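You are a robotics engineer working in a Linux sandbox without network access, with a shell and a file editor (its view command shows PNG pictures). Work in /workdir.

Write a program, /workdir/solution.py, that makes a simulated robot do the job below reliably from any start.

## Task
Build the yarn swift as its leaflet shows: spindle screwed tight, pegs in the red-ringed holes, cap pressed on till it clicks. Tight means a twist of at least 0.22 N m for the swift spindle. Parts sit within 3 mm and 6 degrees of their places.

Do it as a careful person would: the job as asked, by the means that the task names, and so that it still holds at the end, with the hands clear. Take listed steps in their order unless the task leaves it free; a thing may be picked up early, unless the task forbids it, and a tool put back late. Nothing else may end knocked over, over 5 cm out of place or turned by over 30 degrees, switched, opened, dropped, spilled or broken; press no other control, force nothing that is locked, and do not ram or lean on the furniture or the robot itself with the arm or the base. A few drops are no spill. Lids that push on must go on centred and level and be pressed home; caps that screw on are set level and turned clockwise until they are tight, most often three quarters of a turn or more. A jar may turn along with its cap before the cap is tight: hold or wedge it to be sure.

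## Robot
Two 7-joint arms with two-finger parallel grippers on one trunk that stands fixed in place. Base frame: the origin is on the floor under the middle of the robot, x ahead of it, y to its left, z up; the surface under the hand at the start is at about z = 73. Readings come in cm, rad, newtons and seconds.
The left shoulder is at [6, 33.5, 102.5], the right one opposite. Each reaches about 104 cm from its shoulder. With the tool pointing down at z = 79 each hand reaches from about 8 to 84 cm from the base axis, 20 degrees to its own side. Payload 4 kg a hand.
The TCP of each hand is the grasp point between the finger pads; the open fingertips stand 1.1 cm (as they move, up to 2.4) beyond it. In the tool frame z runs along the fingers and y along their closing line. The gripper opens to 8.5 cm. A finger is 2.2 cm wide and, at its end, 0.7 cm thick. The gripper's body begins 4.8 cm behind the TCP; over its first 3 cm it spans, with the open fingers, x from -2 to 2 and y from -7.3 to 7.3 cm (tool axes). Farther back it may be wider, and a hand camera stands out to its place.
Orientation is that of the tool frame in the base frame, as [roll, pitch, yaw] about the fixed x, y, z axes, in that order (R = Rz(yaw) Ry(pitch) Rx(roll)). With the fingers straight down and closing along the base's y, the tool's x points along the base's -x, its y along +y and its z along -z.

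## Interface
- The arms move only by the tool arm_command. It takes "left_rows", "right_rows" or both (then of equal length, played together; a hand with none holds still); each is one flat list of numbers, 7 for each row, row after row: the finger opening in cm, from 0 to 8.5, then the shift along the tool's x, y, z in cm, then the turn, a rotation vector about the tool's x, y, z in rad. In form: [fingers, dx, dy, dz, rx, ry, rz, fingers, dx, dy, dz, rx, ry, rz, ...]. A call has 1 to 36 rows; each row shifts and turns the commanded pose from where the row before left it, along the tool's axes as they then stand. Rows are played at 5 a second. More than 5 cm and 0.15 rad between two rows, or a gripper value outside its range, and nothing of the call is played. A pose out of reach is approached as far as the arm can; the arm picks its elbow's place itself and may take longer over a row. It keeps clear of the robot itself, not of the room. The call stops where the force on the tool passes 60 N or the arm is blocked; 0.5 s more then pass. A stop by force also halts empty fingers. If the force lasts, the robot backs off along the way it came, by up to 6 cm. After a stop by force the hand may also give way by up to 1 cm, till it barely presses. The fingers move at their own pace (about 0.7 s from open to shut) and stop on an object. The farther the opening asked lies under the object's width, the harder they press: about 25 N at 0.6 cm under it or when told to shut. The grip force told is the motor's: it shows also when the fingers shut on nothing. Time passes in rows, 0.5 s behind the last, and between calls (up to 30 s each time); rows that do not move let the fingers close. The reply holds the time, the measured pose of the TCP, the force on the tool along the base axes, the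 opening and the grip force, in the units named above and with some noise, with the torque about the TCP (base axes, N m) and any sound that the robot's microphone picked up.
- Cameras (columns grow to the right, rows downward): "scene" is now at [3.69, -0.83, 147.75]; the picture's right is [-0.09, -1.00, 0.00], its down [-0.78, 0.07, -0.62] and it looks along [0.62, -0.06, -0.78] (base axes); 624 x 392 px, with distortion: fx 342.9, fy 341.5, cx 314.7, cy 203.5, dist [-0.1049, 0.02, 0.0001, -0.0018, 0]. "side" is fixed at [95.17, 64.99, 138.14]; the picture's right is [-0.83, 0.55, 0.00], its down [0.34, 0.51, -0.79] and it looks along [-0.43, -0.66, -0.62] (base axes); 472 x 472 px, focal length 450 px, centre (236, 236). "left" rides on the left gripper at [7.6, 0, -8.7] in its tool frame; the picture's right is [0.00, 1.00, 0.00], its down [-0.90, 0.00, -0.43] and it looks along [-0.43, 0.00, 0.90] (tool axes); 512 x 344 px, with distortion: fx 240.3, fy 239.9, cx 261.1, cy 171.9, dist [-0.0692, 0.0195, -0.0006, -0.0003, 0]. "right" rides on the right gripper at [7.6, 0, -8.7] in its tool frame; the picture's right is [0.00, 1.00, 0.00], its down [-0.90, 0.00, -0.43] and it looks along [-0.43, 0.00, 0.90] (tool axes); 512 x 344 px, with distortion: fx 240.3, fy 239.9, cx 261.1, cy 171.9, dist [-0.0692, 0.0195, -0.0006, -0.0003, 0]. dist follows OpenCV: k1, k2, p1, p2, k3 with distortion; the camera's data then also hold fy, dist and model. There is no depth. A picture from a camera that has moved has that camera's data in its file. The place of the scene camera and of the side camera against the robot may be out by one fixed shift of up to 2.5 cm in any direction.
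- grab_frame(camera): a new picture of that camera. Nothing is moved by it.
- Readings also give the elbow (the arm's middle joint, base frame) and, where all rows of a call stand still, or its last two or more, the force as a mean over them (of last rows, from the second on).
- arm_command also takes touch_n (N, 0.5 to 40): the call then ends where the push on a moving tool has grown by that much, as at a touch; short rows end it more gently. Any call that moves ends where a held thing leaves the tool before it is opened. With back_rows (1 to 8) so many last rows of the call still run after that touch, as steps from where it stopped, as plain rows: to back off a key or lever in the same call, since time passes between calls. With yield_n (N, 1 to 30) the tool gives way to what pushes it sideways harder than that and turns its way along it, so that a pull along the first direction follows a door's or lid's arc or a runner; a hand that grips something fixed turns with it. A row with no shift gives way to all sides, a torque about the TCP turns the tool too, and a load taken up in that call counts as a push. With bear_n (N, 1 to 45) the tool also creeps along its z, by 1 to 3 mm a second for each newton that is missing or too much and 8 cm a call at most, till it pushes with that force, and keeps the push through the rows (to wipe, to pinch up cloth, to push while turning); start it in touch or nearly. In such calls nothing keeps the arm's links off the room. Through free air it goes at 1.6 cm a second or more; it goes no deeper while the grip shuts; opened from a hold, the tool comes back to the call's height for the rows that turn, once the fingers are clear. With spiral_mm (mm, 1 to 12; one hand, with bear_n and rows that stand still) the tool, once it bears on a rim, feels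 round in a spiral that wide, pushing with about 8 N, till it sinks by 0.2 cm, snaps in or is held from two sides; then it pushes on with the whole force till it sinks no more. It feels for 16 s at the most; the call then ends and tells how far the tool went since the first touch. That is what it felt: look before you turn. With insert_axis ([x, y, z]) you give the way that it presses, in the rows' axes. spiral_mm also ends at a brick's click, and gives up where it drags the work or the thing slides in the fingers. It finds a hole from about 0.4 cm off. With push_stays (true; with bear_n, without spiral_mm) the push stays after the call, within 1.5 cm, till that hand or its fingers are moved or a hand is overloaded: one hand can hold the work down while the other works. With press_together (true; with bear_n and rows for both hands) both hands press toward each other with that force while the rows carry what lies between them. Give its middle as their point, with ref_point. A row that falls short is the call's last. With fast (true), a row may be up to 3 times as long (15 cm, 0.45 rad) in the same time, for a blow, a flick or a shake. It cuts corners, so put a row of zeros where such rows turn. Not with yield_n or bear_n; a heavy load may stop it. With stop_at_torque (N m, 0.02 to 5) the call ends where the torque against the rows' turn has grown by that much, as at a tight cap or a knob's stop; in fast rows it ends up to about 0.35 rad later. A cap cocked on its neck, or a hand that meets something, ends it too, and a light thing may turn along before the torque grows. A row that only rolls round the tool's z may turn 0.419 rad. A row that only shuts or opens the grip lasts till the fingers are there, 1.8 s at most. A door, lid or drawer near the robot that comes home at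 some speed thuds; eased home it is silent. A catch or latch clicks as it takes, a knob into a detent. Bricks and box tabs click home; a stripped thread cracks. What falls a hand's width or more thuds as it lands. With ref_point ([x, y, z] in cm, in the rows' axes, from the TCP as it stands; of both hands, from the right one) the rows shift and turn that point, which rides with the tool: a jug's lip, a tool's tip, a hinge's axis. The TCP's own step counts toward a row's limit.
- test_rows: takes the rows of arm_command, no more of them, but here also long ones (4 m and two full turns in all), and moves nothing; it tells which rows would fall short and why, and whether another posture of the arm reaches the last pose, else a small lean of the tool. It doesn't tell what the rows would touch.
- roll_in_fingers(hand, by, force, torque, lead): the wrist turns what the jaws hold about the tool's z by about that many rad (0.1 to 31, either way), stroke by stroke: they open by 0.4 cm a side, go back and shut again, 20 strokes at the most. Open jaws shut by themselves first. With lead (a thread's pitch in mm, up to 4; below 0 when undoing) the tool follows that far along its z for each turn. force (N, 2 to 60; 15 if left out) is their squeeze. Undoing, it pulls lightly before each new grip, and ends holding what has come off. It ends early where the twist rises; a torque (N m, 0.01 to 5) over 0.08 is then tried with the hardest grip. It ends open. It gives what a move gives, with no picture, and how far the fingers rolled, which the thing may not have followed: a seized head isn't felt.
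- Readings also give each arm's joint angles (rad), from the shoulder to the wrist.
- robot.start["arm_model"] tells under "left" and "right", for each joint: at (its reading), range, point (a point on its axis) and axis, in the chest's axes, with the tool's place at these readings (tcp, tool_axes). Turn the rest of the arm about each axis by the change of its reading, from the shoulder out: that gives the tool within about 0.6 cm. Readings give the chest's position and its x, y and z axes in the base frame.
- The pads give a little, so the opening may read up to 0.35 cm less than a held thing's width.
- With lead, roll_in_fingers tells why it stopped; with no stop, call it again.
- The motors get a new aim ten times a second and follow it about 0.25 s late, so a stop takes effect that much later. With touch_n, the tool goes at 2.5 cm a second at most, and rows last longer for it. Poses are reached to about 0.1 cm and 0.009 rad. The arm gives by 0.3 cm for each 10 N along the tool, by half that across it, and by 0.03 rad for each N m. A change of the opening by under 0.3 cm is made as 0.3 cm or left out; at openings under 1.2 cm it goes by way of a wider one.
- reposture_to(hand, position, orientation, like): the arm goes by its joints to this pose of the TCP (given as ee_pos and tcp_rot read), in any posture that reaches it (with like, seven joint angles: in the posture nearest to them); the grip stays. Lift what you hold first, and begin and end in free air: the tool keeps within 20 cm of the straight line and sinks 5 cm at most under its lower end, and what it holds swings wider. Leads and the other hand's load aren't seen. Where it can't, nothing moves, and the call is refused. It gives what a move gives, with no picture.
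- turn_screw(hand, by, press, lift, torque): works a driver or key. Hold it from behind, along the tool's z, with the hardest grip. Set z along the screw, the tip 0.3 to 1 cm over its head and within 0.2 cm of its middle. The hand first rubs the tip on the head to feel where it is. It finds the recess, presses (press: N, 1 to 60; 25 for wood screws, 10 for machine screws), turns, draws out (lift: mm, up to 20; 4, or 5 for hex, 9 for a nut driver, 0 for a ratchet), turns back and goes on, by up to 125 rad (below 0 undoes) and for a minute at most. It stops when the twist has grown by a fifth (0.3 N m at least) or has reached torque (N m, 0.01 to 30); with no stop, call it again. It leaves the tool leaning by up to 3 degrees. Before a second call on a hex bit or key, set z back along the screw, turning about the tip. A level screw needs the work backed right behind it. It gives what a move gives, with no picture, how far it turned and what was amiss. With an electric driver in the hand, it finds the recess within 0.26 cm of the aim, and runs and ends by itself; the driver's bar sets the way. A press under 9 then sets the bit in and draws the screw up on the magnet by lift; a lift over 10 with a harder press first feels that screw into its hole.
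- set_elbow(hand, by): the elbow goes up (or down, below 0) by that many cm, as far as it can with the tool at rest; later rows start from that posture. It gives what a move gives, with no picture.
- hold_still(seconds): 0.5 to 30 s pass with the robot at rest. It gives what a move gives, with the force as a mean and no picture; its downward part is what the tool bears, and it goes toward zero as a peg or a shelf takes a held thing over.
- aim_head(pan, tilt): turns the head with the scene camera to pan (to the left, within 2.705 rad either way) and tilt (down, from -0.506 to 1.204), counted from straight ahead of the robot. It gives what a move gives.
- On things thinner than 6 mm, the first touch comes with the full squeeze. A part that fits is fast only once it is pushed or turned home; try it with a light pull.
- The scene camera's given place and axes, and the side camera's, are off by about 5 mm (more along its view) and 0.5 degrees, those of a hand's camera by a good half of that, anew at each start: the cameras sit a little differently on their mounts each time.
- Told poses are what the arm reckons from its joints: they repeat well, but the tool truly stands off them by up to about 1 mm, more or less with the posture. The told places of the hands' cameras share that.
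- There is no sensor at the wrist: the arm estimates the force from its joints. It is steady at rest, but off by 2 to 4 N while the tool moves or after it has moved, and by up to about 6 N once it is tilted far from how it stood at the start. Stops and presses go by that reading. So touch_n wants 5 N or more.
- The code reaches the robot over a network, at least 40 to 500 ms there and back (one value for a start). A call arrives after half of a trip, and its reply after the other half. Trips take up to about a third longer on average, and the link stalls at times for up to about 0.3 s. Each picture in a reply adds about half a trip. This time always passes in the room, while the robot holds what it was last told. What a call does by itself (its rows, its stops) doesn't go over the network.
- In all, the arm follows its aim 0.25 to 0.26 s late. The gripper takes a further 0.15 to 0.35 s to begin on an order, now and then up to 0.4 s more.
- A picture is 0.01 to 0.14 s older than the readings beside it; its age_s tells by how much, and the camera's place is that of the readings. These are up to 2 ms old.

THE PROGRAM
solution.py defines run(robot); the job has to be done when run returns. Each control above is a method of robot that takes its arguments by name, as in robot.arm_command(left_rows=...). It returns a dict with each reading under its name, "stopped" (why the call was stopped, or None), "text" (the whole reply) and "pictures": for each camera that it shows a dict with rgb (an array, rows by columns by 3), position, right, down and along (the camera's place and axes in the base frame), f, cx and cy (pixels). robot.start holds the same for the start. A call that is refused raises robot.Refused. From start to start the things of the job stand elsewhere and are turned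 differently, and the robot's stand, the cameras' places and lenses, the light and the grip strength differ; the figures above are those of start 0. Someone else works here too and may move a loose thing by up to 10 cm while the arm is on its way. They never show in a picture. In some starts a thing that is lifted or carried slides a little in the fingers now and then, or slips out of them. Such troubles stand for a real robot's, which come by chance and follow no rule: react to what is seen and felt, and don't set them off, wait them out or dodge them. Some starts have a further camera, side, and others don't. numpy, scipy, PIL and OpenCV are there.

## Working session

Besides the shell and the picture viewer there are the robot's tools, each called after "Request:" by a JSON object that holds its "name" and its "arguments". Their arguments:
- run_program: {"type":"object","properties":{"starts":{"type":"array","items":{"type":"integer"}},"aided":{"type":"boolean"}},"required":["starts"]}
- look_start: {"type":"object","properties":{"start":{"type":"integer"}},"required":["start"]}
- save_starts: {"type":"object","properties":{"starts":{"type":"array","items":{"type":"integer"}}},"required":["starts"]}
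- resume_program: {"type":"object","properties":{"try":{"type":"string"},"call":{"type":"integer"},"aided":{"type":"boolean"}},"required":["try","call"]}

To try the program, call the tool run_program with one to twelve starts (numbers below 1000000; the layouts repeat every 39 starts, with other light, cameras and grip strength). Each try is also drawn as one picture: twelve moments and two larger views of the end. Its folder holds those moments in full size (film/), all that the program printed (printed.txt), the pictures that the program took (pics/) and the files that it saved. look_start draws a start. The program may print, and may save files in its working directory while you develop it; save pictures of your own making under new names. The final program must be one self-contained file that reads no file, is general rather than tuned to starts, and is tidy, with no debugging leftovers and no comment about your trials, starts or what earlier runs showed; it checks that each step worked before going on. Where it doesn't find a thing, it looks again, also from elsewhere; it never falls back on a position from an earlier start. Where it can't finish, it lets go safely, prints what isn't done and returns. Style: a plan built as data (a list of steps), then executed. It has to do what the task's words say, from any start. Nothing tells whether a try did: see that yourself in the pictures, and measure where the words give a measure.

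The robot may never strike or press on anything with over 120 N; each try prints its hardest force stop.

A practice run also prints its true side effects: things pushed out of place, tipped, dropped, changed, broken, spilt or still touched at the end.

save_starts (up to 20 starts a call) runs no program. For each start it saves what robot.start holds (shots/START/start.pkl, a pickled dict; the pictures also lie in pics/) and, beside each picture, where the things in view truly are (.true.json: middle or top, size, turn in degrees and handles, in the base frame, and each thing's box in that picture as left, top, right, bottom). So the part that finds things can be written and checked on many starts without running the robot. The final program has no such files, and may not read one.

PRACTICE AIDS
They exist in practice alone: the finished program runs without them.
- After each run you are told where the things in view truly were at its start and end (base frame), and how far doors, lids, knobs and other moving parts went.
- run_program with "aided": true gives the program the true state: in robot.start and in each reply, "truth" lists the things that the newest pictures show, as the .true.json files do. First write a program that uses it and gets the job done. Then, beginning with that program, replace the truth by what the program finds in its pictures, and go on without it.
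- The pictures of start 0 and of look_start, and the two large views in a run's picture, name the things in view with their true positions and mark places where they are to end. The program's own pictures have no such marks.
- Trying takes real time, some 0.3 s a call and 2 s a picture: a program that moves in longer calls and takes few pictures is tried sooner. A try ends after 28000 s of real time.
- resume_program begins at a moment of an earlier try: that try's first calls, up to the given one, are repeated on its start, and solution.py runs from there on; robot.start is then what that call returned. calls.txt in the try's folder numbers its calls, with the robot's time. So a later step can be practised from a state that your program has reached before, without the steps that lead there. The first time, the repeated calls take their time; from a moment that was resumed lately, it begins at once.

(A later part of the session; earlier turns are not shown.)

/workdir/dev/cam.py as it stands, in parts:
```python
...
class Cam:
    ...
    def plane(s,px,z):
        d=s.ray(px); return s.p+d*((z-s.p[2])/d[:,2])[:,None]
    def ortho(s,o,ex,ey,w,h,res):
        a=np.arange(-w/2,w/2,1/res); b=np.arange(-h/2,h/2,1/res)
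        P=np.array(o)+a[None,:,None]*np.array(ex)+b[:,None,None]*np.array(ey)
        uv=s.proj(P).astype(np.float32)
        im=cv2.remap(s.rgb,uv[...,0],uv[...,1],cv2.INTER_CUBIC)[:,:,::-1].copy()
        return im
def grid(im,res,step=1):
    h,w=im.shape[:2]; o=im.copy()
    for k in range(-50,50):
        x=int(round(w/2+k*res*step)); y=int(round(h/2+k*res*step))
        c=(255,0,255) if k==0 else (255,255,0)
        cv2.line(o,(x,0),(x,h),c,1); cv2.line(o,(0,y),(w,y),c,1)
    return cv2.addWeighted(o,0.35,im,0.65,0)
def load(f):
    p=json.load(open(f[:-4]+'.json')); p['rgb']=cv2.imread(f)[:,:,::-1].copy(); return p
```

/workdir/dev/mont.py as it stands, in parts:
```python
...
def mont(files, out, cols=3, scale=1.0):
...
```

Request:
{"name": "run_program", "arguments": {"starts": [0]}}

```text
start 0: the program ran to its end; ended at 95 s after 85 calls; force stops 0; side effects: none; picture: runs/004_start0/film.png
truly, at the start (base frame, cm): swift foot middle [64.9, 0.1, 74.9], turned -71.0 degrees; short cross bar middle [74.4, 18.9, 74.9], turned 92.0 degrees; white nylon washer middle [60.1, 31.4, 74.9], turned -89.0 degrees; dark swift arm middle [50.5, 18.1, 74.7], turned -89.0 degrees; pale swift arm middle [51.6, -25.9, 74.7], turned -89.0 degrees; skein peg middle [66.7, -28.5, 78.9], turned -89.0 degrees; skein peg middle [66.9, -37.5, 78.9], turned -89.0 degrees; skein peg middle [74.7, -28.3, 78.9], turned -89.0 degrees; skein peg middle [74.9, -37.3, 78.9], turned -89.0 degrees; swift spindle middle [72.6, 36.9, 76.0], turned 174.0 degrees; red spindle cap middle [61.2, -17.0, 75.2], turned -147.0 degrees; green work board middle [75.0, -3.3, 74.4], turned -89.0 degrees
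truly, at the end (base frame, cm): swift foot middle [64.9, 0.1, 74.9], turned -71.0 degrees; short cross bar middle [74.4, 18.9, 74.9], turned 92.0 degrees; white nylon washer middle [60.1, 31.4, 74.9], turned -89.0 degrees; dark swift arm middle [50.5, 18.1, 74.7], turned -89.0 degrees; pale swift arm middle [51.6, -25.9, 74.7], turned -89.0 degrees; skein peg middle [66.7, -28.5, 78.9], turned -89.0 degrees; skein peg middle [66.9, -37.5, 78.9], turned -89.0 degrees; skein peg middle [74.7, -28.3, 78.9], turned -89.0 degrees; skein peg middle [74.9, -37.3, 78.9], turned -89.0 degrees; swift spindle middle [72.4, 36.6, 76.0], turned -115.0 degrees; red spindle cap middle [61.2, -17.0, 75.2], turned -147.0 degrees; green work board middle [75.0, -3.3, 74.4], turned -89.0 degrees
.0 [-0.304, 0.707, -0.852, 1.655, 0.593, 1.058, 0.833] [-0.5, 0.5, -0.2] [-0.05, -0.01, -0.21] 8.51
hold right err [0.01 0.02 0.03] [ 0.002 -0.002 -0.003] None 68.1 [-0.305, 0.703, -0.853, 1.658, 0.593, 1.056, 0.834] [-0.2, 0.4, 0.0] [-0.04, 0.03, -0.22] 8.51
go right err [ 0.07  0.05 -0.03] [-0.001  0.005  0.   ] None 70.7 [-0.154, 0.653, -0.499, 1.562, 0.347, 1.021, -0.269] [-0.5, 2.2, -0.8] [-0.36, -0.11, -0.05] 8.51
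hold right err [ 0.06  0.02 -0.03] [-0.001  0.005  0.003] None 71.8 [-0.155, 0.653, -0.501, 1.562, 0.349, 1.021, -0.267] [-0.5, 2.4, -0.7] [-0.39, -0.1, -0.04] 8.51
go right err [-0.08 -0.01 -0.  ] [ 0.001 -0.003  0.001] None 73.2 [-0.353, 0.239, -0.597, 1.929, 0.236, 0.67, -0.192] [0.3, 0.9, -0.6] [-0.01, 0.11, -0.11] 8.51
hold right err [-0.08 -0.01 -0.01] [-0.001 -0.003 -0.   ] None 74.2 [-0.349, 0.239, -0.595, 1.929, 0.237, 0.672, -0.194] [0.1, 0.9, -0.8] [-0.01, 0.06, -0.11] 8.51
go right err [ 0.05  0.   -0.02] [-0.003  0.     0.003] None 76.8 [-0.035, 0.599, -0.227, 1.696, 0.171, 0.867, -1.307] [-1.0, 1.1, -0.2] [-0.27, -0.07, -0.11] 8.51
hold right err [ 0.   -0.01 -0.04] [-0.003  0.     0.003] None 77.9 [-0.035, 0.599, -0.227, 1.696, 0.169, 0.867, -1.307] [-0.9, 1.2, -0.3] [-0.3, -0.04, -0.11] 8.51
go right err [-0.01  0.04  0.01] [ 0.007 -0.004  0.001] None 82.3 [-0.175, 0.813, -0.764, 1.702, 0.813, 1.045, 0.628] [0.0, 1.5, 0.2] [-0.11, -0.02, -0.09] 8.51
hold right err [0.01 0.03 0.05] [ 0.008 -0.006 -0.003] None 83.4 [-0.175, 0.812, -0.763, 1.7, 0.813, 1.045, 0.627] [0.1, 1.3, 0.0] [-0.08, -0.01, -0.09] 8.51
go right err [0.08 0.12 0.05] [-0.002  0.002  0.006] None 86.4 [-0.55, 0.775, -1.405, 1.517, 0.764, 1.497, 2.283] [-0.1, 0.2, -0.5] [-0.06, -0.07, -0.09] 8.51
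go right err [0.06 0.01 0.01] [-0.004  0.004 -0.007] None 87.2 [-0.468, 0.771, -1.375, 1.496, 0.756, 1.496, 2.224] [0.8, 1.5, -1.2] [-0.22, 0.07, -0.07] 8.51
go right err [0.   0.   0.02] [ 0.003 -0.002  0.004] None 89.6 [-0.833, 1.395, -1.761, 1.56, 0.499, 1.005, 2.576] [0.4, 2.5, -0.4] [-0.14, 0.14, 0.07] 8.51
go left err [ 0.01 -0.03  0.03] [-0.006  0.002 -0.002] None 91.0 [0.075, 0.616, -0.593, 1.541, 0.367, 1.098, 2.391] [0.0, 0.8, 1.9] [-0.11, 0.09, 0.05] 3.0
go left err [0.   0.03 0.01] [-0.002 -0.002  0.006] None 94.0 [0.311, 0.548, -0.204, 1.553, 0.12, 1.051, 1.021] [1.0, -1.0, 0.1] [0.4, 0.17, -0.08] 8.51
go left err [ 0.01 -0.02  0.  ] [ 0.007 -0.002 -0.005] None 95.3 [0.318, 0.55, -0.202, 1.55, 0.129, 1.056, 1.021] [0.3, -0.8, -0.5] [0.35, 0.06, -0.02] 3.0
```

```bash
cd /workdir; head -c 12500 runs/004_start0/printed.txt | cut -c1-220; cat > /tmp/a.py <<'E'
import sys; sys.path.insert(0,'dev')
from cam import *; from mont import mont
import pickle
S=pickle.load(open('runs/004_start0/shots.pkl','rb'))
mont([s['rgb'][:,:,::-1] for s in S if s['tag']=='hand'],'/tmp/a.png',2,1.8)
mont([s['rgb'][:,:,::-1] for s in S if s['tag']!='hand'],'/tmp/b.png',3,1)
E
python3 /tmp/a.py
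```

```text
go left err [ 0.05 -0.06  0.03] [ 0.002 -0.001  0.006] None 1.4 [0.243, 0.77, -0.349, 1.424, 0.29, 1.0, 2.131] [1.6, -1.7, -0.1] [0.46, 0.11, -0.13] 8.51
hold left err [ 0.   -0.02  0.03] [ 0.001 -0.002  0.002] None 2.4 [0.239, 0.768, -0.351, 1.429, 0.29, 0.995, 2.133] [1.4, -0.8, -0.2] [0.35, 0.11, -0.11] 8.51
hold left err [ 0.   -0.02  0.02] [ 0.001 -0.002  0.002] None 3.5 [0.239, 0.768, -0.351, 1.428, 0.29, 0.995, 2.133] [1.3, -0.8, -0.2] [0.36, 0.1, -0.11] 8.51
zero left err [ 0.01 -0.02  0.02] [ 0.001 -0.002  0.002] None 4.2 [0.239, 0.768, -0.351, 1.428, 0.29, 0.995, 2.133] [1.3, -0.9, -0.2] [0.34, 0.08, -0.11] 8.51
zero left err [ 0.01 -0.02  0.03] [ 0.001 -0.002  0.002] None 5.0 [0.239, 0.768, -0.351, 1.428, 0.29, 0.995, 2.133] [1.4, -0.8, -0.2] [0.35, 0.1, -0.11] 8.51
go left err [ 0.01 -0.02  0.02] [ 0.001 -0.002  0.002] None 5.7 [0.239, 0.768, -0.351, 1.428, 0.29, 0.995, 2.133] [1.3, -0.8, -0.2] [0.35, 0.1, -0.11] 8.51
go left err [ 0.03 -0.04 -0.04] [-0.     0.005 -0.006] None 6.5 [0.237, 0.773, -0.354, 1.419, 0.29, 1.005, 2.145] [-0.8, -0.9, -0.4] [0.21, -0.19, -0.03] 8.51
go left err [-0.06  0.04 -0.02] [ 0.    -0.002  0.002] None 7.2 [0.239, 0.766, -0.351, 1.433, 0.29, 0.991, 2.133] [0.7, -1.4, -1.5] [0.39, 0.12, -0.05] 8.51
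go left err [0.01 0.03 0.01] [-0.001 -0.002  0.002] None 8.0 [0.237, 0.768, -0.351, 1.428, 0.29, 0.993, 2.135] [0.5, -1.1, -0.7] [0.33, 0.0, -0.07] 8.51
go left err [-0.06  0.03 -0.01] [-0.001 -0.002  0.002] None 8.7 [0.237, 0.768, -0.351, 1.429, 0.29, 0.993, 2.133] [0.5, -1.1, -0.8] [0.33, 0.0, -0.08] 8.51
go left err [ 0.05 -0.05 -0.02] [-0.     0.005  0.002] None 9.5 [0.236, 0.775, -0.353, 1.414, 0.286, 1.009, 2.14] [0.4, -0.1, -1.0] [0.12, 0.03, -0.09] 8.51
go left err [-0.05  0.04  0.03] [-0.001 -0.    -0.004] None 10.2 [0.237, 0.768, -0.354, 1.429, 0.291, 0.997, 2.14] [1.7, -0.5, -0.5] [0.25, 0.23, -0.09] 8.51
go left err [0.02 0.04 0.03] [ 0.     0.    -0.003] None 11.0 [0.237, 0.77, -0.354, 1.426, 0.291, 0.998, 2.14] [1.4, 0.2, -0.8] [0.13, 0.22, -0.06] 8.51
go left err [ 0.02 -0.09 -0.05] [0.001 0.001 0.006] None 11.8 [0.244, 0.799, -0.344, 1.442, 0.302, 0.955, 2.121] [0.7, -1.2, 1.2] [0.42, 0.19, -0.15] 8.51
go left err [ 0.06 -0.04  0.02] [-0.001  0.002  0.004] None 12.5 [0.246, 0.827, -0.337, 1.459, 0.312, 0.909, 2.114] [0.4, -1.5, 1.0] [0.51, 0.01, 0.12] 8.51
go left err [-0.07  0.06  0.01] [-0.001  0.002 -0.005] None 13.2 [0.227, 0.805, -0.361, 1.354, 0.298, 1.037, 2.159] [-0.6, -0.8, 1.4] [0.19, -0.11, -0.24] 8.51
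go left err [ 0.03 -0.05  0.  ] [ 0.001  0.    -0.003] None 15.6 [0.229, 0.808, -0.36, 1.347, 0.3, 1.04, 2.157] [0.2, 0.1, 1.3] [0.12, 0.03, -0.15] 6.03
go left err [0.04 0.07 0.02] [-0.    -0.     0.006] None 18.0 [0.229, 0.806, -0.358, 1.349, 0.298, 1.038, 2.152] [-0.5, -0.6, 0.7] [0.12, -0.12, -0.11] 4.25
go left err [-0.07 -0.03  0.02] [ 0.001  0.    -0.003] None 20.4 [0.229, 0.806, -0.361, 1.351, 0.3, 1.038, 2.157] [-0.2, -1.1, 1.0] [0.24, -0.07, -0.07] 3.03
go left err [ 0.03 -0.04 -0.01] [ 0.001  0.    -0.003] None 22.8 [0.229, 0.808, -0.361, 1.347, 0.3, 1.04, 2.157] [-0.3, -1.1, 2.0] [0.24, -0.07, -0.08] 1.85
go left err [0.05 0.06 0.03] [-0.    -0.     0.006] None 25.1 [0.229, 0.806, -0.358, 1.349, 0.298, 1.038, 2.152] [-0.7, -0.2, 1.3] [0.06, -0.19, -0.1] 0.0
go left err [-0.03 -0.06 -0.04] [ 0.001 -0.003 -0.003] None 27.2 [0.255, 0.901, -0.309, 1.408, 0.318, 0.88, 2.14] [-0.5, -1.2, 1.1] [0.19, -0.02, 0.04] 0.0
go left err [-0.01 -0.05  0.83] [ 0.001 -0.001 -0.003] stopped in row 20 (left hand): the force on the tool changed by as much as was asked; the commanded pose now lies on the row's line, as far along as the tool got 31.
time: 31.9
left_ee_pos: [56.99, 9.95, 76.33]
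left_tcp_rot: [-3.142, 0.001, -2.796]
left_wrist_force: [-0.4, -0.8, 2.2]
left_moment: [0.2, 0.08, -0.02]
left_width: 0.0
left_grasp_force: 19.0
left_joint angles: [0.257, 0.927, -0.304, 1.414, 0.328, 0.848, 2.131]
left_elbow: [38.61, 25.0, 127.88]
right_ee_pos: [44.01, -31.88, 104.68]
right_tcp_rot: [3.141, 0.0, -3.142]
right_wrist_force: [-0.2, 0.3, -0.3]
right_moment: [-0.06, -0.1, -0.04]
right_width: 8.51
right_grasp_force: 0.1
right_joint angles: [-0.888, 0.663, -1.599, 1.625, 0.663, 1.545, 2.403]
right_elbow: [21.11, -53.41, 136.0]
left joints allow a turn about the tool's z of: [1.396, -6.109]
chest position: [0.0, -0.0, 102.47]
chest axes: [[1.0, 0.0, 0.0], [0.0, 1.0, 0.0], [0.0, 0.0, 1.0]]
head pan, tilt: [-0.089, 0.901]
stopped in row 20 (left hand): the force on the tool changed by as much as was asked; the commanded pose now lies on the row's line, as far along as the tool got
hold left err [ 0.   -0.06  2.43] [ 0.001 -0.003 -0.003] None 32.9 [0.258, 0.927, -0.304, 1.414, 0.328, 0.848, 2.131] [-0.3, -1.0, 1.7] [0.19, 0.04, -0.01] 0.0
go left err [0.04 0.1  0.05] [-0.007  0.001  0.006] None 34.4 [0.216, 0.745, -0.377, 1.292, 0.271, 1.15, 2.176] [-2.0, -1.2, 1.6] [0.39, -0.29, 0.04] 8.51
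go left err [ 0.07 -0.13 -0.02] [0.005 0.003 0.004] None 36.3 [0.096, 0.45, -0.438, 1.717, 0.22, 1.028, 2.178] [0.4, -0.6, -0.2] [0.25, 0.1, 0.02] 8.51
hold left err [ 0.07 -0.11 -0.02] [0.005 0.003 0.004] None 37.3 [0.094, 0.45, -0.438, 1.717, 0.22, 1.028, 2.178] [0.3, -0.5, -0.2] [0.25, 0.08, 0.02] 8.51
go left err [-0.01 -0.02 -0.02] [ 0.002 -0.002 -0.005] None 39.8 [0.326, 0.567, -0.091, 1.628, 0.063, 0.948, 1.136] [1.0, -2.9, -0.2] [0.57, -0.14, -0.05] 8.51
hold left err [-0.01 -0.02 -0.01] [ 0.002 -0.    -0.003] None 40.8 [0.326, 0.569, -0.091, 1.625, 0.063, 0.951, 1.134] [1.0, -2.5, 1.0] [0.53, -0.12, -0.04] 8.51
go left err [-0.11  0.06  0.01] [-0.006  0.001 -0.003] None 44.2 [0.482, 0.606, 0.278, 1.566, -0.197, 0.997, 0.033] [0.9, -1.9, -0.4] [0.28, 0.13, -0.11] 8.51
hold left err [-0.1   0.06  0.01] [-0.006  0.001 -0.003] None 45.2 [0.482, 0.607, 0.278, 1.566, -0.197, 0.997, 0.033] [0.9, -1.8, -0.4] [0.28, 0.15, -0.12] 8.51
go left err [-0.08 -0.01 -0.03] [-0.002 -0.002  0.001] None 46.5 [0.656, 0.213, 0.346, 1.925, -0.031, 0.67, -0.136] [-0.6, -1.6, -1.6] [0.31, -0.23, -0.04] 8.51
hold left err [-0.03 -0.03 -0.06] [0.001 0.002 0.002] None 47.5 [0.656, 0.215, 0.346, 1.922, -0.031, 0.674, -0.136] [-0.4, -2.0, -1.8] [0.35, -0.19, 0.05] 8.51
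go left err [0.03 0.01 0.04] [-0.    -0.004  0.009] None 50.1 [0.641, 0.63, 0.553, 1.703, -0.4, 0.918, -0.984] [0.1, 0.0, 1.1] [-0.04, -0.09, -0.01] 8.51
hold left err [0.02 0.02 0.04] [-0.    -0.004  0.006] None 51.2 [0.641, 0.63, 0.552, 1.705, -0.398, 0.918, -0.981] [-0.1, 0.5, 1.2] [-0.07, -0.12, -0.02] 8.51
go left err [ 0.02 -0.05 -0.01] [ 0.003  0.005 -0.004] None 55.6 [0.407, 0.703, -0.075, 1.637, 0.262, 0.904, 0.935] [-1.7, -1.5, 0.6] [0.25, -0.3, 0.18] 8.51
hold left err [ 0.05 -0.04 -0.03] [ 0.002  0.004 -0.002] None 56.7 [0.407, 0.703, -0.075, 1.637, 0.262, 0.904, 0.935] [-1.7, -1.4, 0.5] [0.23, -0.3, 0.18] 8.51
repost left err [ 0.   -0.01  0.03] [ 0.004  0.002 -0.002] None 61.7 [0.073, 0.621, -0.609, 1.538, 0.384, 1.108, 2.375] [1.1, -0.6, -0.6] [0.28, 0.37, -0.09] 8.51
time: 61.7
left_ee_pos: [50.0, 11.99, 92.03]
left_tcp_rot: [3.138, -0.002, 3.14]
left_wrist_force: [1.1, -0.6, -0.6]
left_moment: [0.28, 0.37, -0.09]
left_width: 8.51
left_grasp_force: 0.1
left_joint angles: [0.073, 0.621, -0.609, 1.538, 0.384, 1.108, 2.375]
left_elbow: [30.21, 31.89, 136.92]
right_ee_pos: [44.02, -31.88, 104.68]
right_tcp_rot: [3.141, 0.0, -3.142]
right_wrist_force: [0.2, 0.9, -0.2]
right_moment: [-0.14, -0.04, -0.06]
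right_width: 8.51
right_grasp_force: 0.1
right_joint angles: [-0.888, 0.663, -1.599, 1.625, 0.663, 1.545, 2.403]
right_elbow: [21.11, -53.41, 136.0]
chest position: [0.0, -0.0, 102.47]
chest axes: [[1.0, 0.0, 0.0], [0.0, 1.0, 0.0], [0.0, 0.0, 1.0]]
head pan, tilt: [-0.089, 0.901] 5.0052430629730225
go right err [-0.05  0.03 -0.08] [-0.004  0.003  0.003] None 62.8 [-0.522, 0.761, -1.253, 1.621, 0.744, 1.321, 1.948] [-0.9, 1.1, 0.0] [-0.2, -0.17, -0.04] 8.51
go right err [-0.01 -0.03  0.06] [ 0.005 -0.004 -0.006] None 63.6 [-0.555, 0.724, -1.271, 1.759, 0.735, 1.225, 1.871] [0.1, 1.2, -0.9] [-0.17, 0.07, -0.06] 8.51
hold right err [ 0.01 -0.05  0.05] [ 0.002 -0.004 -0.004] None 64.6 [-0.553, 0.724, -1.269, 1.759, 0.737, 1.225, 1.871] [0.2, 1.3, -1.0] [-0.19, 0.04, -0.03] 8.51
go right err [ 0.    0.03 -0.02] [ 0.002  0.001 -0.005] None 67.0 [-0.304, 0.707, -0.852, 1.655, 0.593, 1.058, 0.833] [-0.5, 0.5, -0.2] [-0.05, -0.01, -0.21] 8.51
hold right err [0.01 0.02 0.03] [ 0.002 -0.002 -0.003] None 68.1 [-0.305, 0.703, -0.853, 1.658, 0.593, 1.056, 0.834] [-0.2, 0.4, 0.0] [-0.04, 0.03, -0.22] 8.51
go right err [ 0.07  0.05 -0.03] [-0.001  0.005  0.   ] None 70.7 [-0.154, 0.653, -0.499, 1.562, 0.347, 1.021, -0.269] [-0.5, 2.2, -0.8] [-0.36, -0.11, -0.05] 8.51
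hold right err [ 0.06  0.02 -0.03] [-0.001  0.005  0.003] None 71.8 [-0.155, 0.653, -0.501, 1.562, 0.349, 1.021, -0.267] [-0.5, 2.4, -0.7] [-0.39, -0.1, -0.04] 8.51
go right err [-0.08 -0.01 -0.  ] [ 0.001 -0.003  0.001] None 73.2 [-0.353, 0.239, -0.597, 1.929, 0.236, 0.67, -0.192] [0.3, 0.9, -0.6] [-0.01, 0.11, -0.11] 8.51
hold right err [-0.08 -0.01 -0.01] [-0.001 -0.003 -0.   ] None 74.2 [-0.349, 0.239, -0.595, 1.929, 0.237, 0.672, -0.194] [0.1, 0.9, -0.8] [-0.01, 0.06, -0.11] 8.51
go right err [ 0.05  0.   -0.02] [-0.003  0.     0.003] None 76.8 [-0.035, 0.599, -0.227, 1.696, 0.171, 0.867, -1.307] [-1.0, 1.1, -0.2] [-0.27, -0.07, -0.11] 8.51
hold right err [ 0.   -0.01 -0.04] [-0.003  0.     0.003] None 77.9 [-0.035, 0.599, -0.227, 1.696, 0.169, 0.867, -1.307] [-0.9, 1.2, -0.3] [-0.3, -0.04, -0.11] 8.51
go right err [-0.01  0.04  0.01] [ 0.007 -0.004  0.001] None 82.3 [-0.175, 0.813, -0.764, 1.702, 0.813, 1.045, 0.628] [0.0, 1.5, 0.2] [-0.11, -0.02, -0.09] 8.51
hold right err [0.01 0.03 0.05] [ 0.008 -0.006 -0.003] None 83.4 [-0.175, 0.812, -0.763, 1.7, 0.813, 1.045, 0.627] [0.1, 1.3, 0.0] [-0.08, -0.01, -0.09] 8.51
go right err [0.08 0.12 0.05] [-0.002  0.002  0.006] None 86.4 [-0.55, 0.775, -1.405, 1.517, 0.764, 1.497, 2.283] [-0.1, 0.2, -0.5] [-0.06, -0.07, -0.09] 8.51
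go right err [0.06 0.01 0.01] [-0.004  0.004 -0.007] None 87.2 [-0.468, 0.771, -1.375, 1.496, 0.756, 1.496, 2.224] [0.8, 1.5, -1.2] [-0.22, 0.07, -0.07] 8.51
go right err [0.   0.   0.02] [ 0.003 -0.002  0.004] None 89.6 [-0.833, 1.395, -1.761, 1.56, 0.499, 1.005, 2.576] [0.4, 2.5, -0.4] [-0.14, 0.14, 0.07] 8.51
go left err [ 0.01 -0.03  0.03] [-0.006  0.002 -0.002] None 91.0 [0.075, 0.616, -0.593, 1.541, 0.367, 1.098, 2.391] [0.0, 0.8, 1.9] [-0.11, 0.09, 0.05] 3.0
go left err [0.   0.03 0.01] [-0.002 -0.002  0.006] None 94.0 [0.311, 0.548, -0.204, 1.553, 0.12, 1.051, 1.021] [1.0, -1.0, 0.1] [0.4, 0.17, -0.08] 8.51
go left err [ 0.01 -0.02  0.  ] [ 0.007 -0.002 -0.005] None 95.3 [0.318, 0.55, -0.202, 1.55, 0.129, 1.056, 1.021] [0.3, -0.8, -0.5] [0.35, 0.06, -0.02] 3.0
```

View /tmp/a.png

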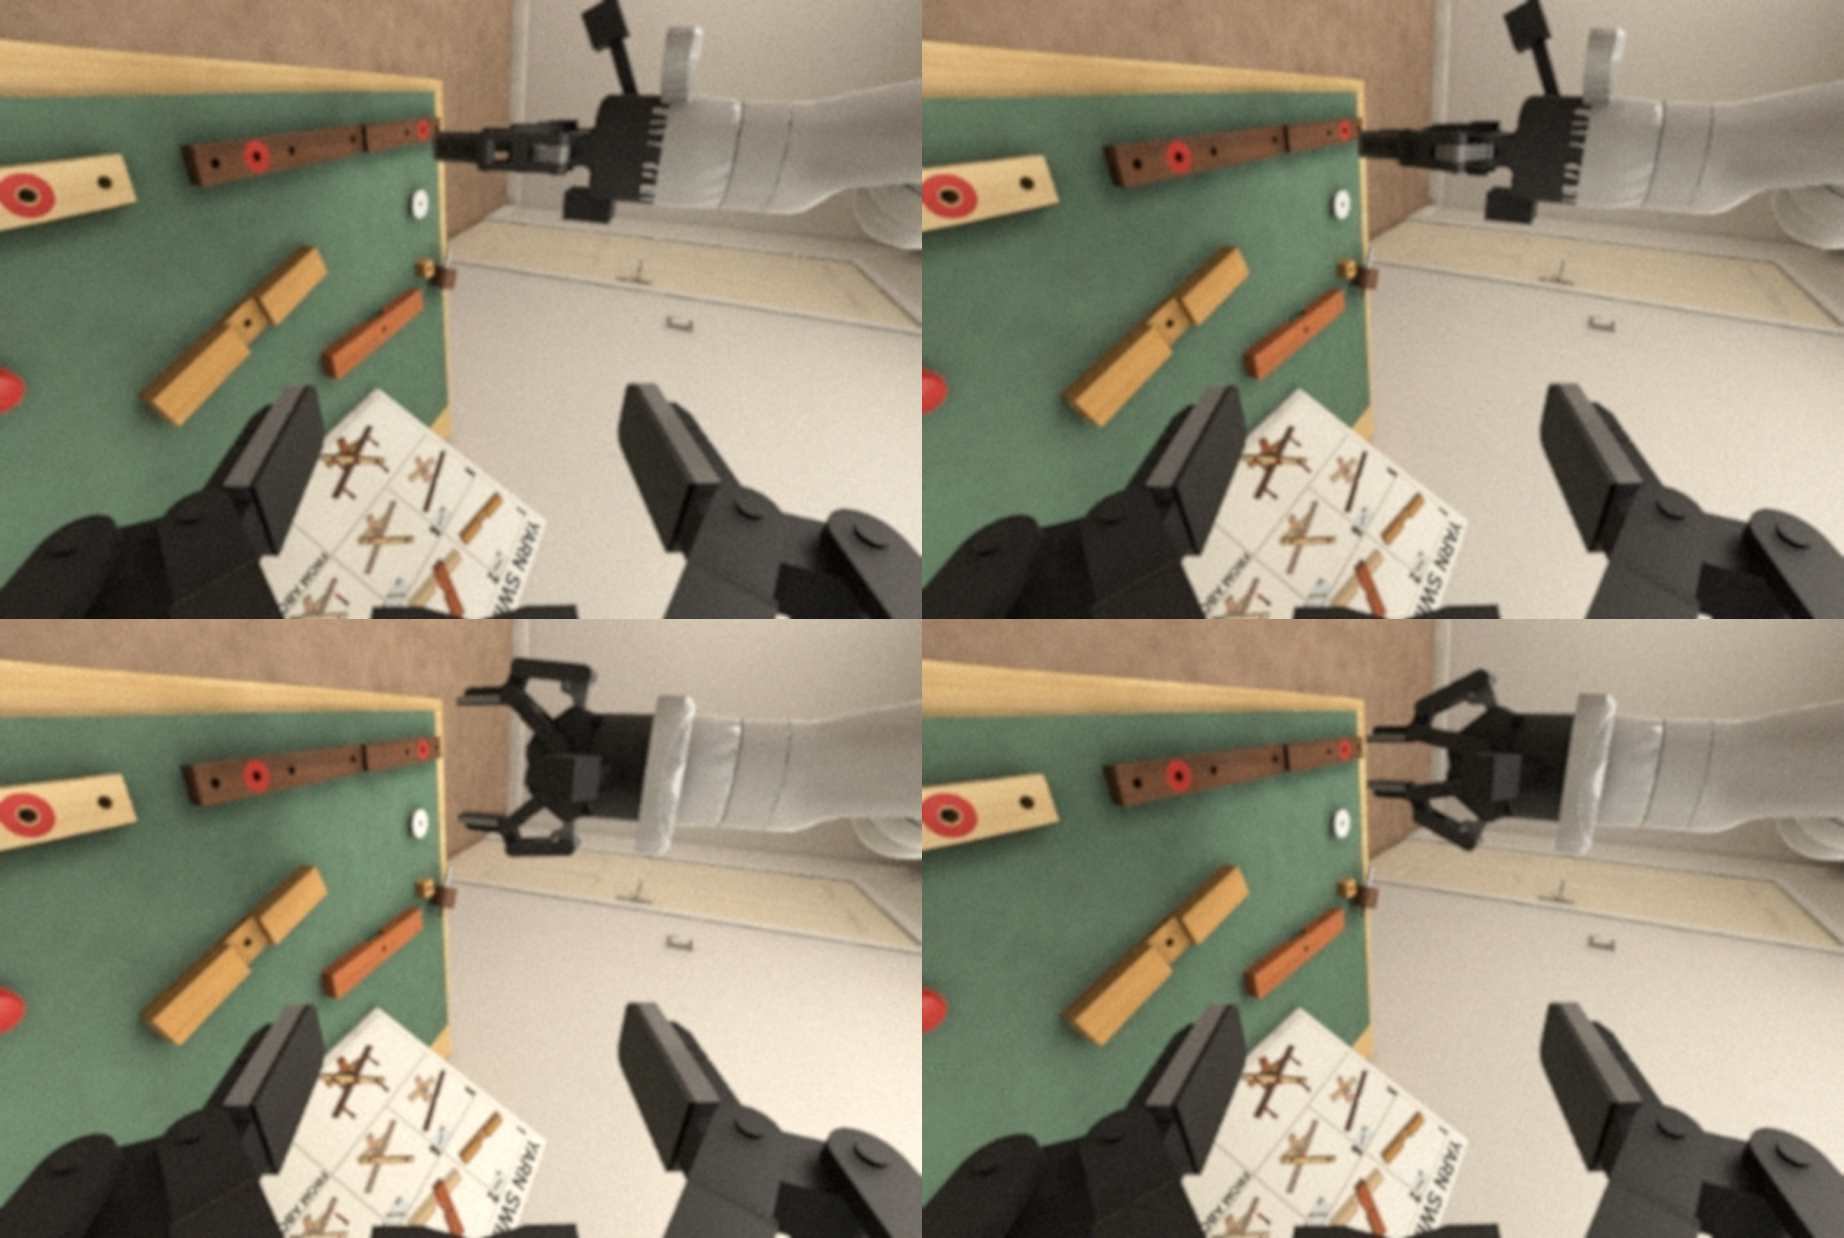

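View /tmp/b.png

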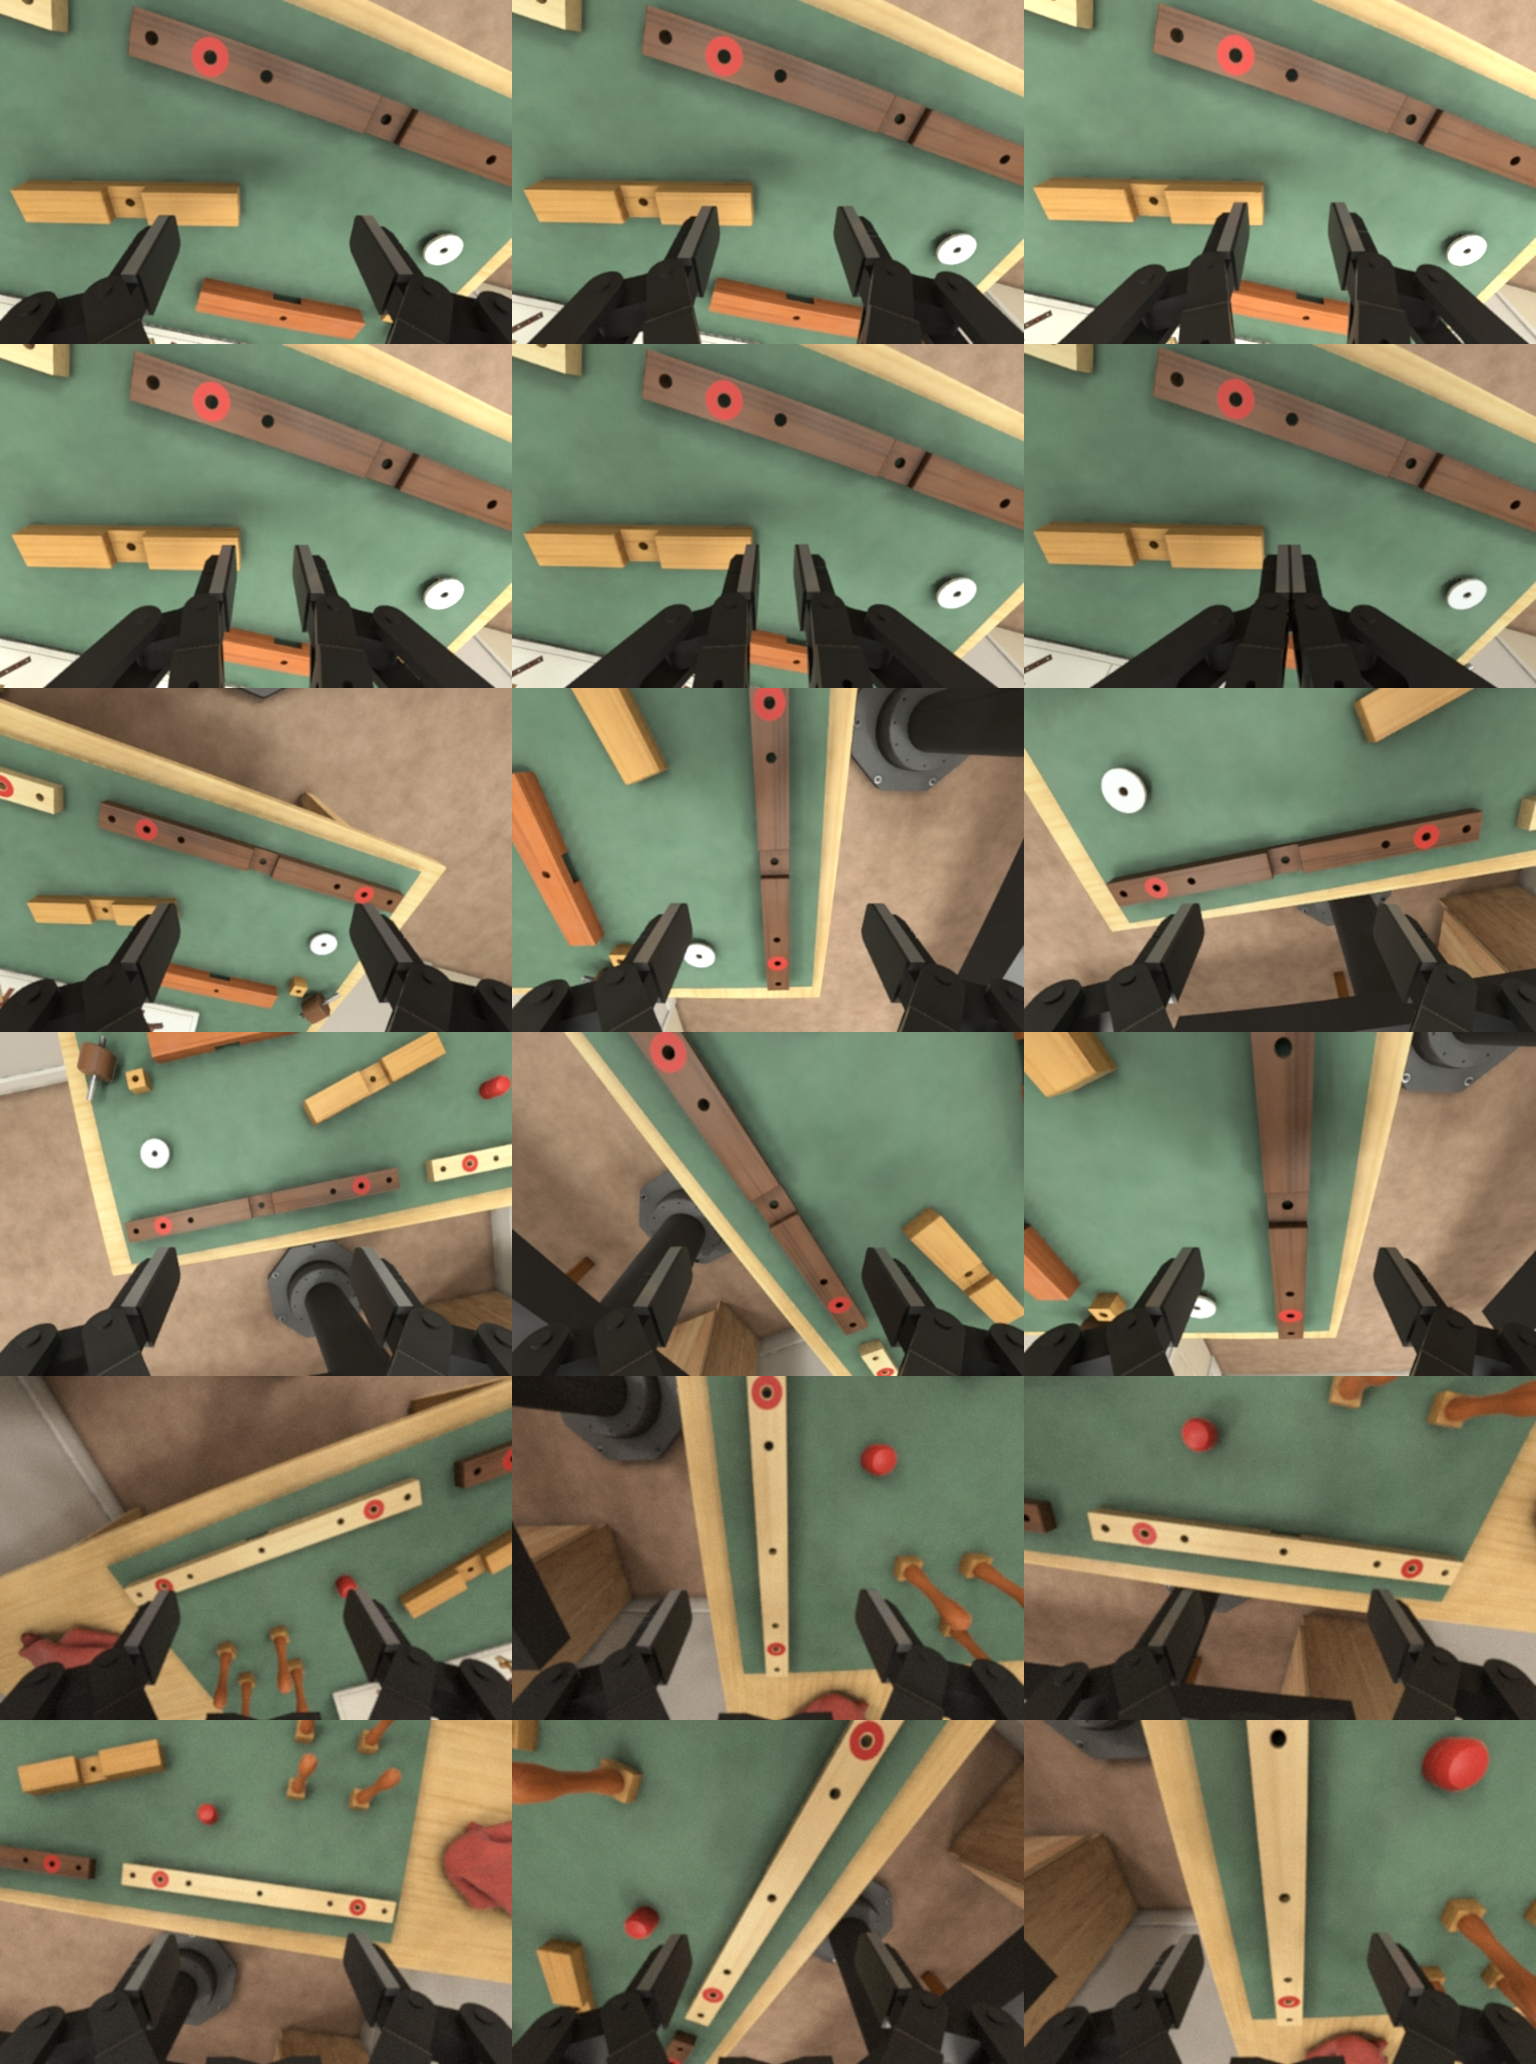

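```bash
cd /workdir; cat > /tmp/a.py <<'E'
import sys; sys.path.insert(0,'dev')
from cam import *; from mont import mont
from scipy.spatial.transform import Rotation as Rot
import pickle
S=pickle.load(open('runs/004_start0/shots.pkl','rb'))
ims=[]
for k,s in enumerate([s for s in S if s['tag']=='hand']):
    r=s['reading']; p=np.array(r['left_ee_pos']); R=Rot.from_euler('xyz',r['left_tcp_rot']).as_matrix()
    ims.append(grid(Cam(s).ortho(p-R[:,2]*10,R[:,0] if k<2 else R[:,1],R[:,2],22,28,22),22,2))
mont(ims,'/tmp/a.png',4)
W=[s for s in S if s['tag']=='w']
mont([s['rgb'][190:344,140:380,::-1] for s in W],'/tmp/b.png',3,2.6)
for s in S[:8]+S[12:14]:
    h=s['cam']; r=s['reading']; p=np.array(r[h+'_ee_pos']); R=Rot.from_euler('xyz',r[h+'_tcp_rot']).as_matrix(); c=Cam(s)
    print(h,np.round(R.T@(c.p-p),3),np.round(Rot.from_matrix(R.T@c.R.T).as_rotvec(),4))
import pickle
for n in range(6):
    r=pickle.load(open(f'shots/{n}/start.pkl','rb'))
    for h in ('left','right'):
        s=r['pictures'][h]; p=np.array(r[h+'_ee_pos']); R=Rot.from_euler('xyz',r[h+'_tcp_rot']).as_matrix(); c=Cam(s)
        print(h,np.round(R.T@(c.p-p),3),np.round(Rot.from_matrix(R.T@c.R.T).as_rotvec(),4),s['f'],s['fy'],s['cx'],s['cy'],s['dist'])
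E
python3 /tmp/a.py
```

```text
left [ 7.568  0.062 -8.65 ] [-0.3479 -0.3494  1.542 ]
left [ 7.584  0.078 -8.64 ] [-0.3475 -0.3499  1.5421]
left [ 7.599  0.037 -8.63 ] [-0.3483 -0.3486  1.5427]
left [ 7.578  0.034 -8.63 ] [-0.3475 -0.3494  1.5422]
left [ 7.575  0.043 -8.66 ] [-0.3474 -0.3495  1.5421]
left [ 7.592  0.056 -8.63 ] [-0.3485 -0.3491  1.5427]
left [ 7.577  0.041 -8.632] [-0.3475 -0.3495  1.5407]
left [ 7.583e+00 -8.000e-03 -8.635e+00] [-0.3478 -0.3484  1.5425]
right [ 7.581  0.088 -8.683] [-0.3491 -0.3499  1.5418]
right [ 7.658  0.062 -8.685] [-0.3506 -0.348   1.5424]
left [ 7.613  0.031 -8.645] [-0.3491 -0.3492  1.5412] 240.3 239.9 261.1 171.9 [-0.0692  0.0195 -0.0006 -0.0003  0.    ]
right [ 7.58   0.012 -8.65 ] [-0.349  -0.3509  1.5405] 240.3 239.9 261.1 171.9 [-0.0692  0.0195 -0.0006 -0.0003  0.    ]
left [ 7.57   0.022 -8.66 ] [-0.3478 -0.3479  1.5436] 240.3 239.9 261.1 171.9 [-0.0692  0.0195 -0.0006 -0.0003  0.    ]
right [ 7.543 -0.059 -8.645] [-0.3495 -0.3463  1.5444] 240.3 239.9 261.1 171.9 [-0.0692  0.0195 -0.0006 -0.0003  0.    ]
left [ 7.7   -0.043 -8.65 ] [-0.3487 -0.3484  1.5408] 240.3 239.9 261.1 171.9 [-0.0692  0.0195 -0.0006 -0.0003  0.    ]
right [ 7.683e+00 -4.000e-03 -8.665e+00] [-0.3467 -0.3485  1.542 ] 240.3 239.9 261.1 171.9 [-0.0692  0.0195 -0.0006 -0.0003  0.    ]
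left [ 7.567e+00 -2.000e-03 -8.655e+00] [-0.3487 -0.3472  1.5427] 240.3 239.9 261.1 171.9 [-0.0692  0.0195 -0.0006 -0.0003  0.    ]
right [ 7.54 -0.03 -8.68] [-0.3477 -0.3473  1.5424] 240.3 239.9 261.1 171.9 [-0.0692  0.0195 -0.0006 -0.0003  0.    ]
left [ 7.64   0.087 -8.63 ] [-0.3485 -0.3483  1.5438] 240.3 239.9 261.1 171.9 [-0.0692  0.0195 -0.0006 -0.0003  0.    ]
right [ 7.56   0.016 -8.66 ] [-0.3498 -0.3489  1.5433] 240.3 239.9 261.1 171.9 [-0.0692  0.0195 -0.0006 -0.0003  0.    ]
left [ 7.593  0.02  -8.655] [-0.3474 -0.3482  1.5442] 240.3 239.9 261.1 171.9 [-0.0692  0.0195 -0.0006 -0.0003  0.    ]
right [ 7.555 -0.033 -8.66 ] [-0.347  -0.3483  1.5436] 240.3 239.9 261.1 171.9 [-0.0692  0.0195 -0.0006 -0.0003  0.    ]
```

View /tmp/a.png

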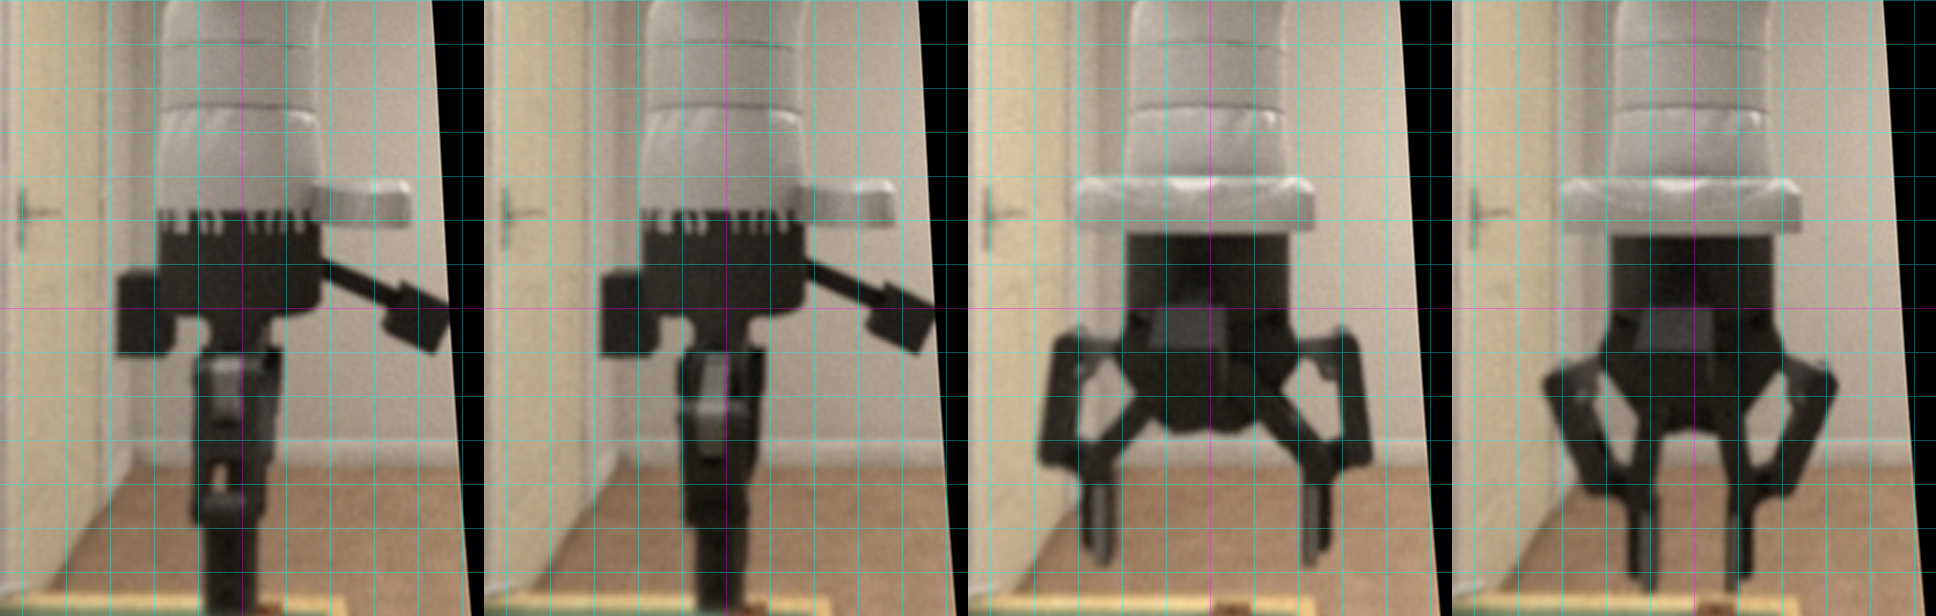

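```bash
cd /workdir; cat > /tmp/a.py <<'E'
import sys; sys.path.insert(0,'dev')
from cam import *; from mont import mont
from scipy.spatial.transform import Rotation as Rot
import pickle
np.set_printoptions(suppress=True,linewidth=200,precision=3)
S=pickle.load(open('runs/004_start0/shots.pkl','rb'))
W=[s for s in S if s['tag']=='w']
def cent(rgb,u,v,r,f):
    g=f(rgb[v-r:v+r+1,u-r:u+r+1].astype(float)); lo,hi=np.percentile(g,[10,95]); m=np.clip((g-lo)/(hi-lo)*3-1,0,1)
    y,x=np.mgrid[v-r:v+r+1,u-r:u+r+1]; return [(m*x).sum()/m.sum(),(m*y).sum()/m.sum()]
for s in W:
    px=[cent(s['rgb'],211,57,26,lambda a:a[...,0]/(a[...,1]+5)),cent(s['rgb'],444,250,26,lambda a:a[...,2]),cent(s['rgb'],131,202,8,lambda a:-a[...,0])]
    c=Cam(s); a=c.plane(px,75.4)[:,:2].ravel()
    r=s['reading']; p=np.array(r['left_ee_pos']); R=Rot.from_euler('xyz',r['left_tcp_rot']).as_matrix()
    c.p=p+R@[7.6,0,-8.65]; c.R=(R@Rot.from_rotvec([-0.3483,-0.3483,1.5425]).as_matrix()).T
    print(a,c.plane(px,75.4)[:,:2].ravel())
L=[]
for n in range(39):
    r=pickle.load(open(f'shots/{n}/start.pkl','rb'))
    for h in ('left','right'):
        s=r['pictures'][h]; p=np.array(r[h+'_ee_pos']); R=Rot.from_euler('xyz',r[h+'_tcp_rot']).as_matrix(); c=Cam(s)
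        L.append(np.r_[R.T@(c.p-p),Rot.from_matrix(R.T@c.R.T).as_rotvec(),s['f'],s['cx'],s['cy'],s['dist'][0]])
L=np.array(L); np.set_printoptions(precision=4); print(L.mean(0),L.std(0)); print(Rot.from_rotvec(L.mean(0)[3:6]).as_matrix())
E
python3 /tmp/a.py
```

```text
[50.828  4.121 60.04  31.563 64.943  0.218] [50.803  4.068 60.029 31.523 64.902  0.167]
[50.806  4.124 60.147 31.772 64.923  0.208] [50.798  4.067 60.156 31.756 64.902  0.158]
[50.795  4.11  60.172 31.859 64.91   0.208] [50.805  4.073 60.187 31.855 64.934  0.171]
[50.823  4.105 60.077 31.599 64.924  0.193] [50.803  4.082 60.08  31.63  64.905  0.171]
[50.821  4.112 60.025 31.52  64.935  0.194] [50.799  4.086 60.013 31.506 64.891  0.176]
[50.814  4.123 60.023 31.529 64.939  0.219] [50.815  4.066 60.021 31.499 64.949  0.167]
[  7.6233   0.0091  -8.6494  -0.3485  -0.3488   1.5424 240.3    261.1    171.9     -0.0692] [0.0636 0.0504 0.0192 0.001  0.0013 0.001  0.     0.     0.     0.    ]
[[ 0.0001 -0.9028 -0.4301]
 [ 1.      0.0002 -0.0002]
 [ 0.0002 -0.4301  0.9028]]
```

```bash
cd /workdir; cat > solution.py <<'E'
import numpy as np, time, pickle, cv2
from scipy.spatial.transform import Rotation as Rot
np.set_printoptions(suppress=True,linewidth=200)
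def pose(r,h):
    return np.array(r[h+'_ee_pos'],float), Rot.from_euler('xyz',r[h+'_tcp_rot']).as_matrix()
def down(yaw=0,tilt=0):
    return Rot.from_euler('z',yaw,degrees=True).as_matrix()@Rot.from_euler('y',-tilt,degrees=True).as_matrix()@np.diag([-1.,1,-1])
def rows(p0,R0,p1,R1,w,n):
    rv=Rot.from_matrix(R0.T@R1).as_rotvec()
    out=[];R=R0
    for i in range(n):
        out+= [w,*(R.T@(p1-p0)/n),*(rv/n)]
        R=R@Rot.from_rotvec(rv/n).as_matrix()
    return [float(x) for x in out+[w,0,0,0,0,0,0]]
def run(robot):
    S={'r':robot.start}
    shots=[]
    def snap(h,tag):
        g=robot.grab_frame(camera=h); p=g['pictures'][h]; p['tag']=tag; p['cam']=h; p['reading']={k:v for k,v in S['r'].items() if k not in('pictures','text')}; shots.append(p)
    for (x,y,z,yaw,tilt) in ((46,26,107,20,12),(54,26,105,90,0),(52,26,104,170,-10),(44,22,92,90,0)):
        G={h:(np.array([x,s*y,z],float),down(s*yaw,tilt)) for h,s in (('left',1),('right',-1))}
        n=1
        for h in G:
            p0,R0=pose(S['r'],h)
            n=max(n,int(np.ceil(np.linalg.norm(G[h][0]-p0)/4.5)),int(np.ceil(Rot.from_matrix(R0.T@G[h][1]).magnitude()/0.14)))
        S['r']=robot.arm_command(**{h+'_rows':rows(*pose(S['r'],h),*G[h],8.5,n) for h in G})
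        for h in G: snap(h,'survey')
        print(S['r']['stopped'],S['r']['left_joint angles'],S['r']['right_joint angles'])
    pickle.dump(shots,open('shots.pkl','wb'))
E
```

```text
(no output)
```

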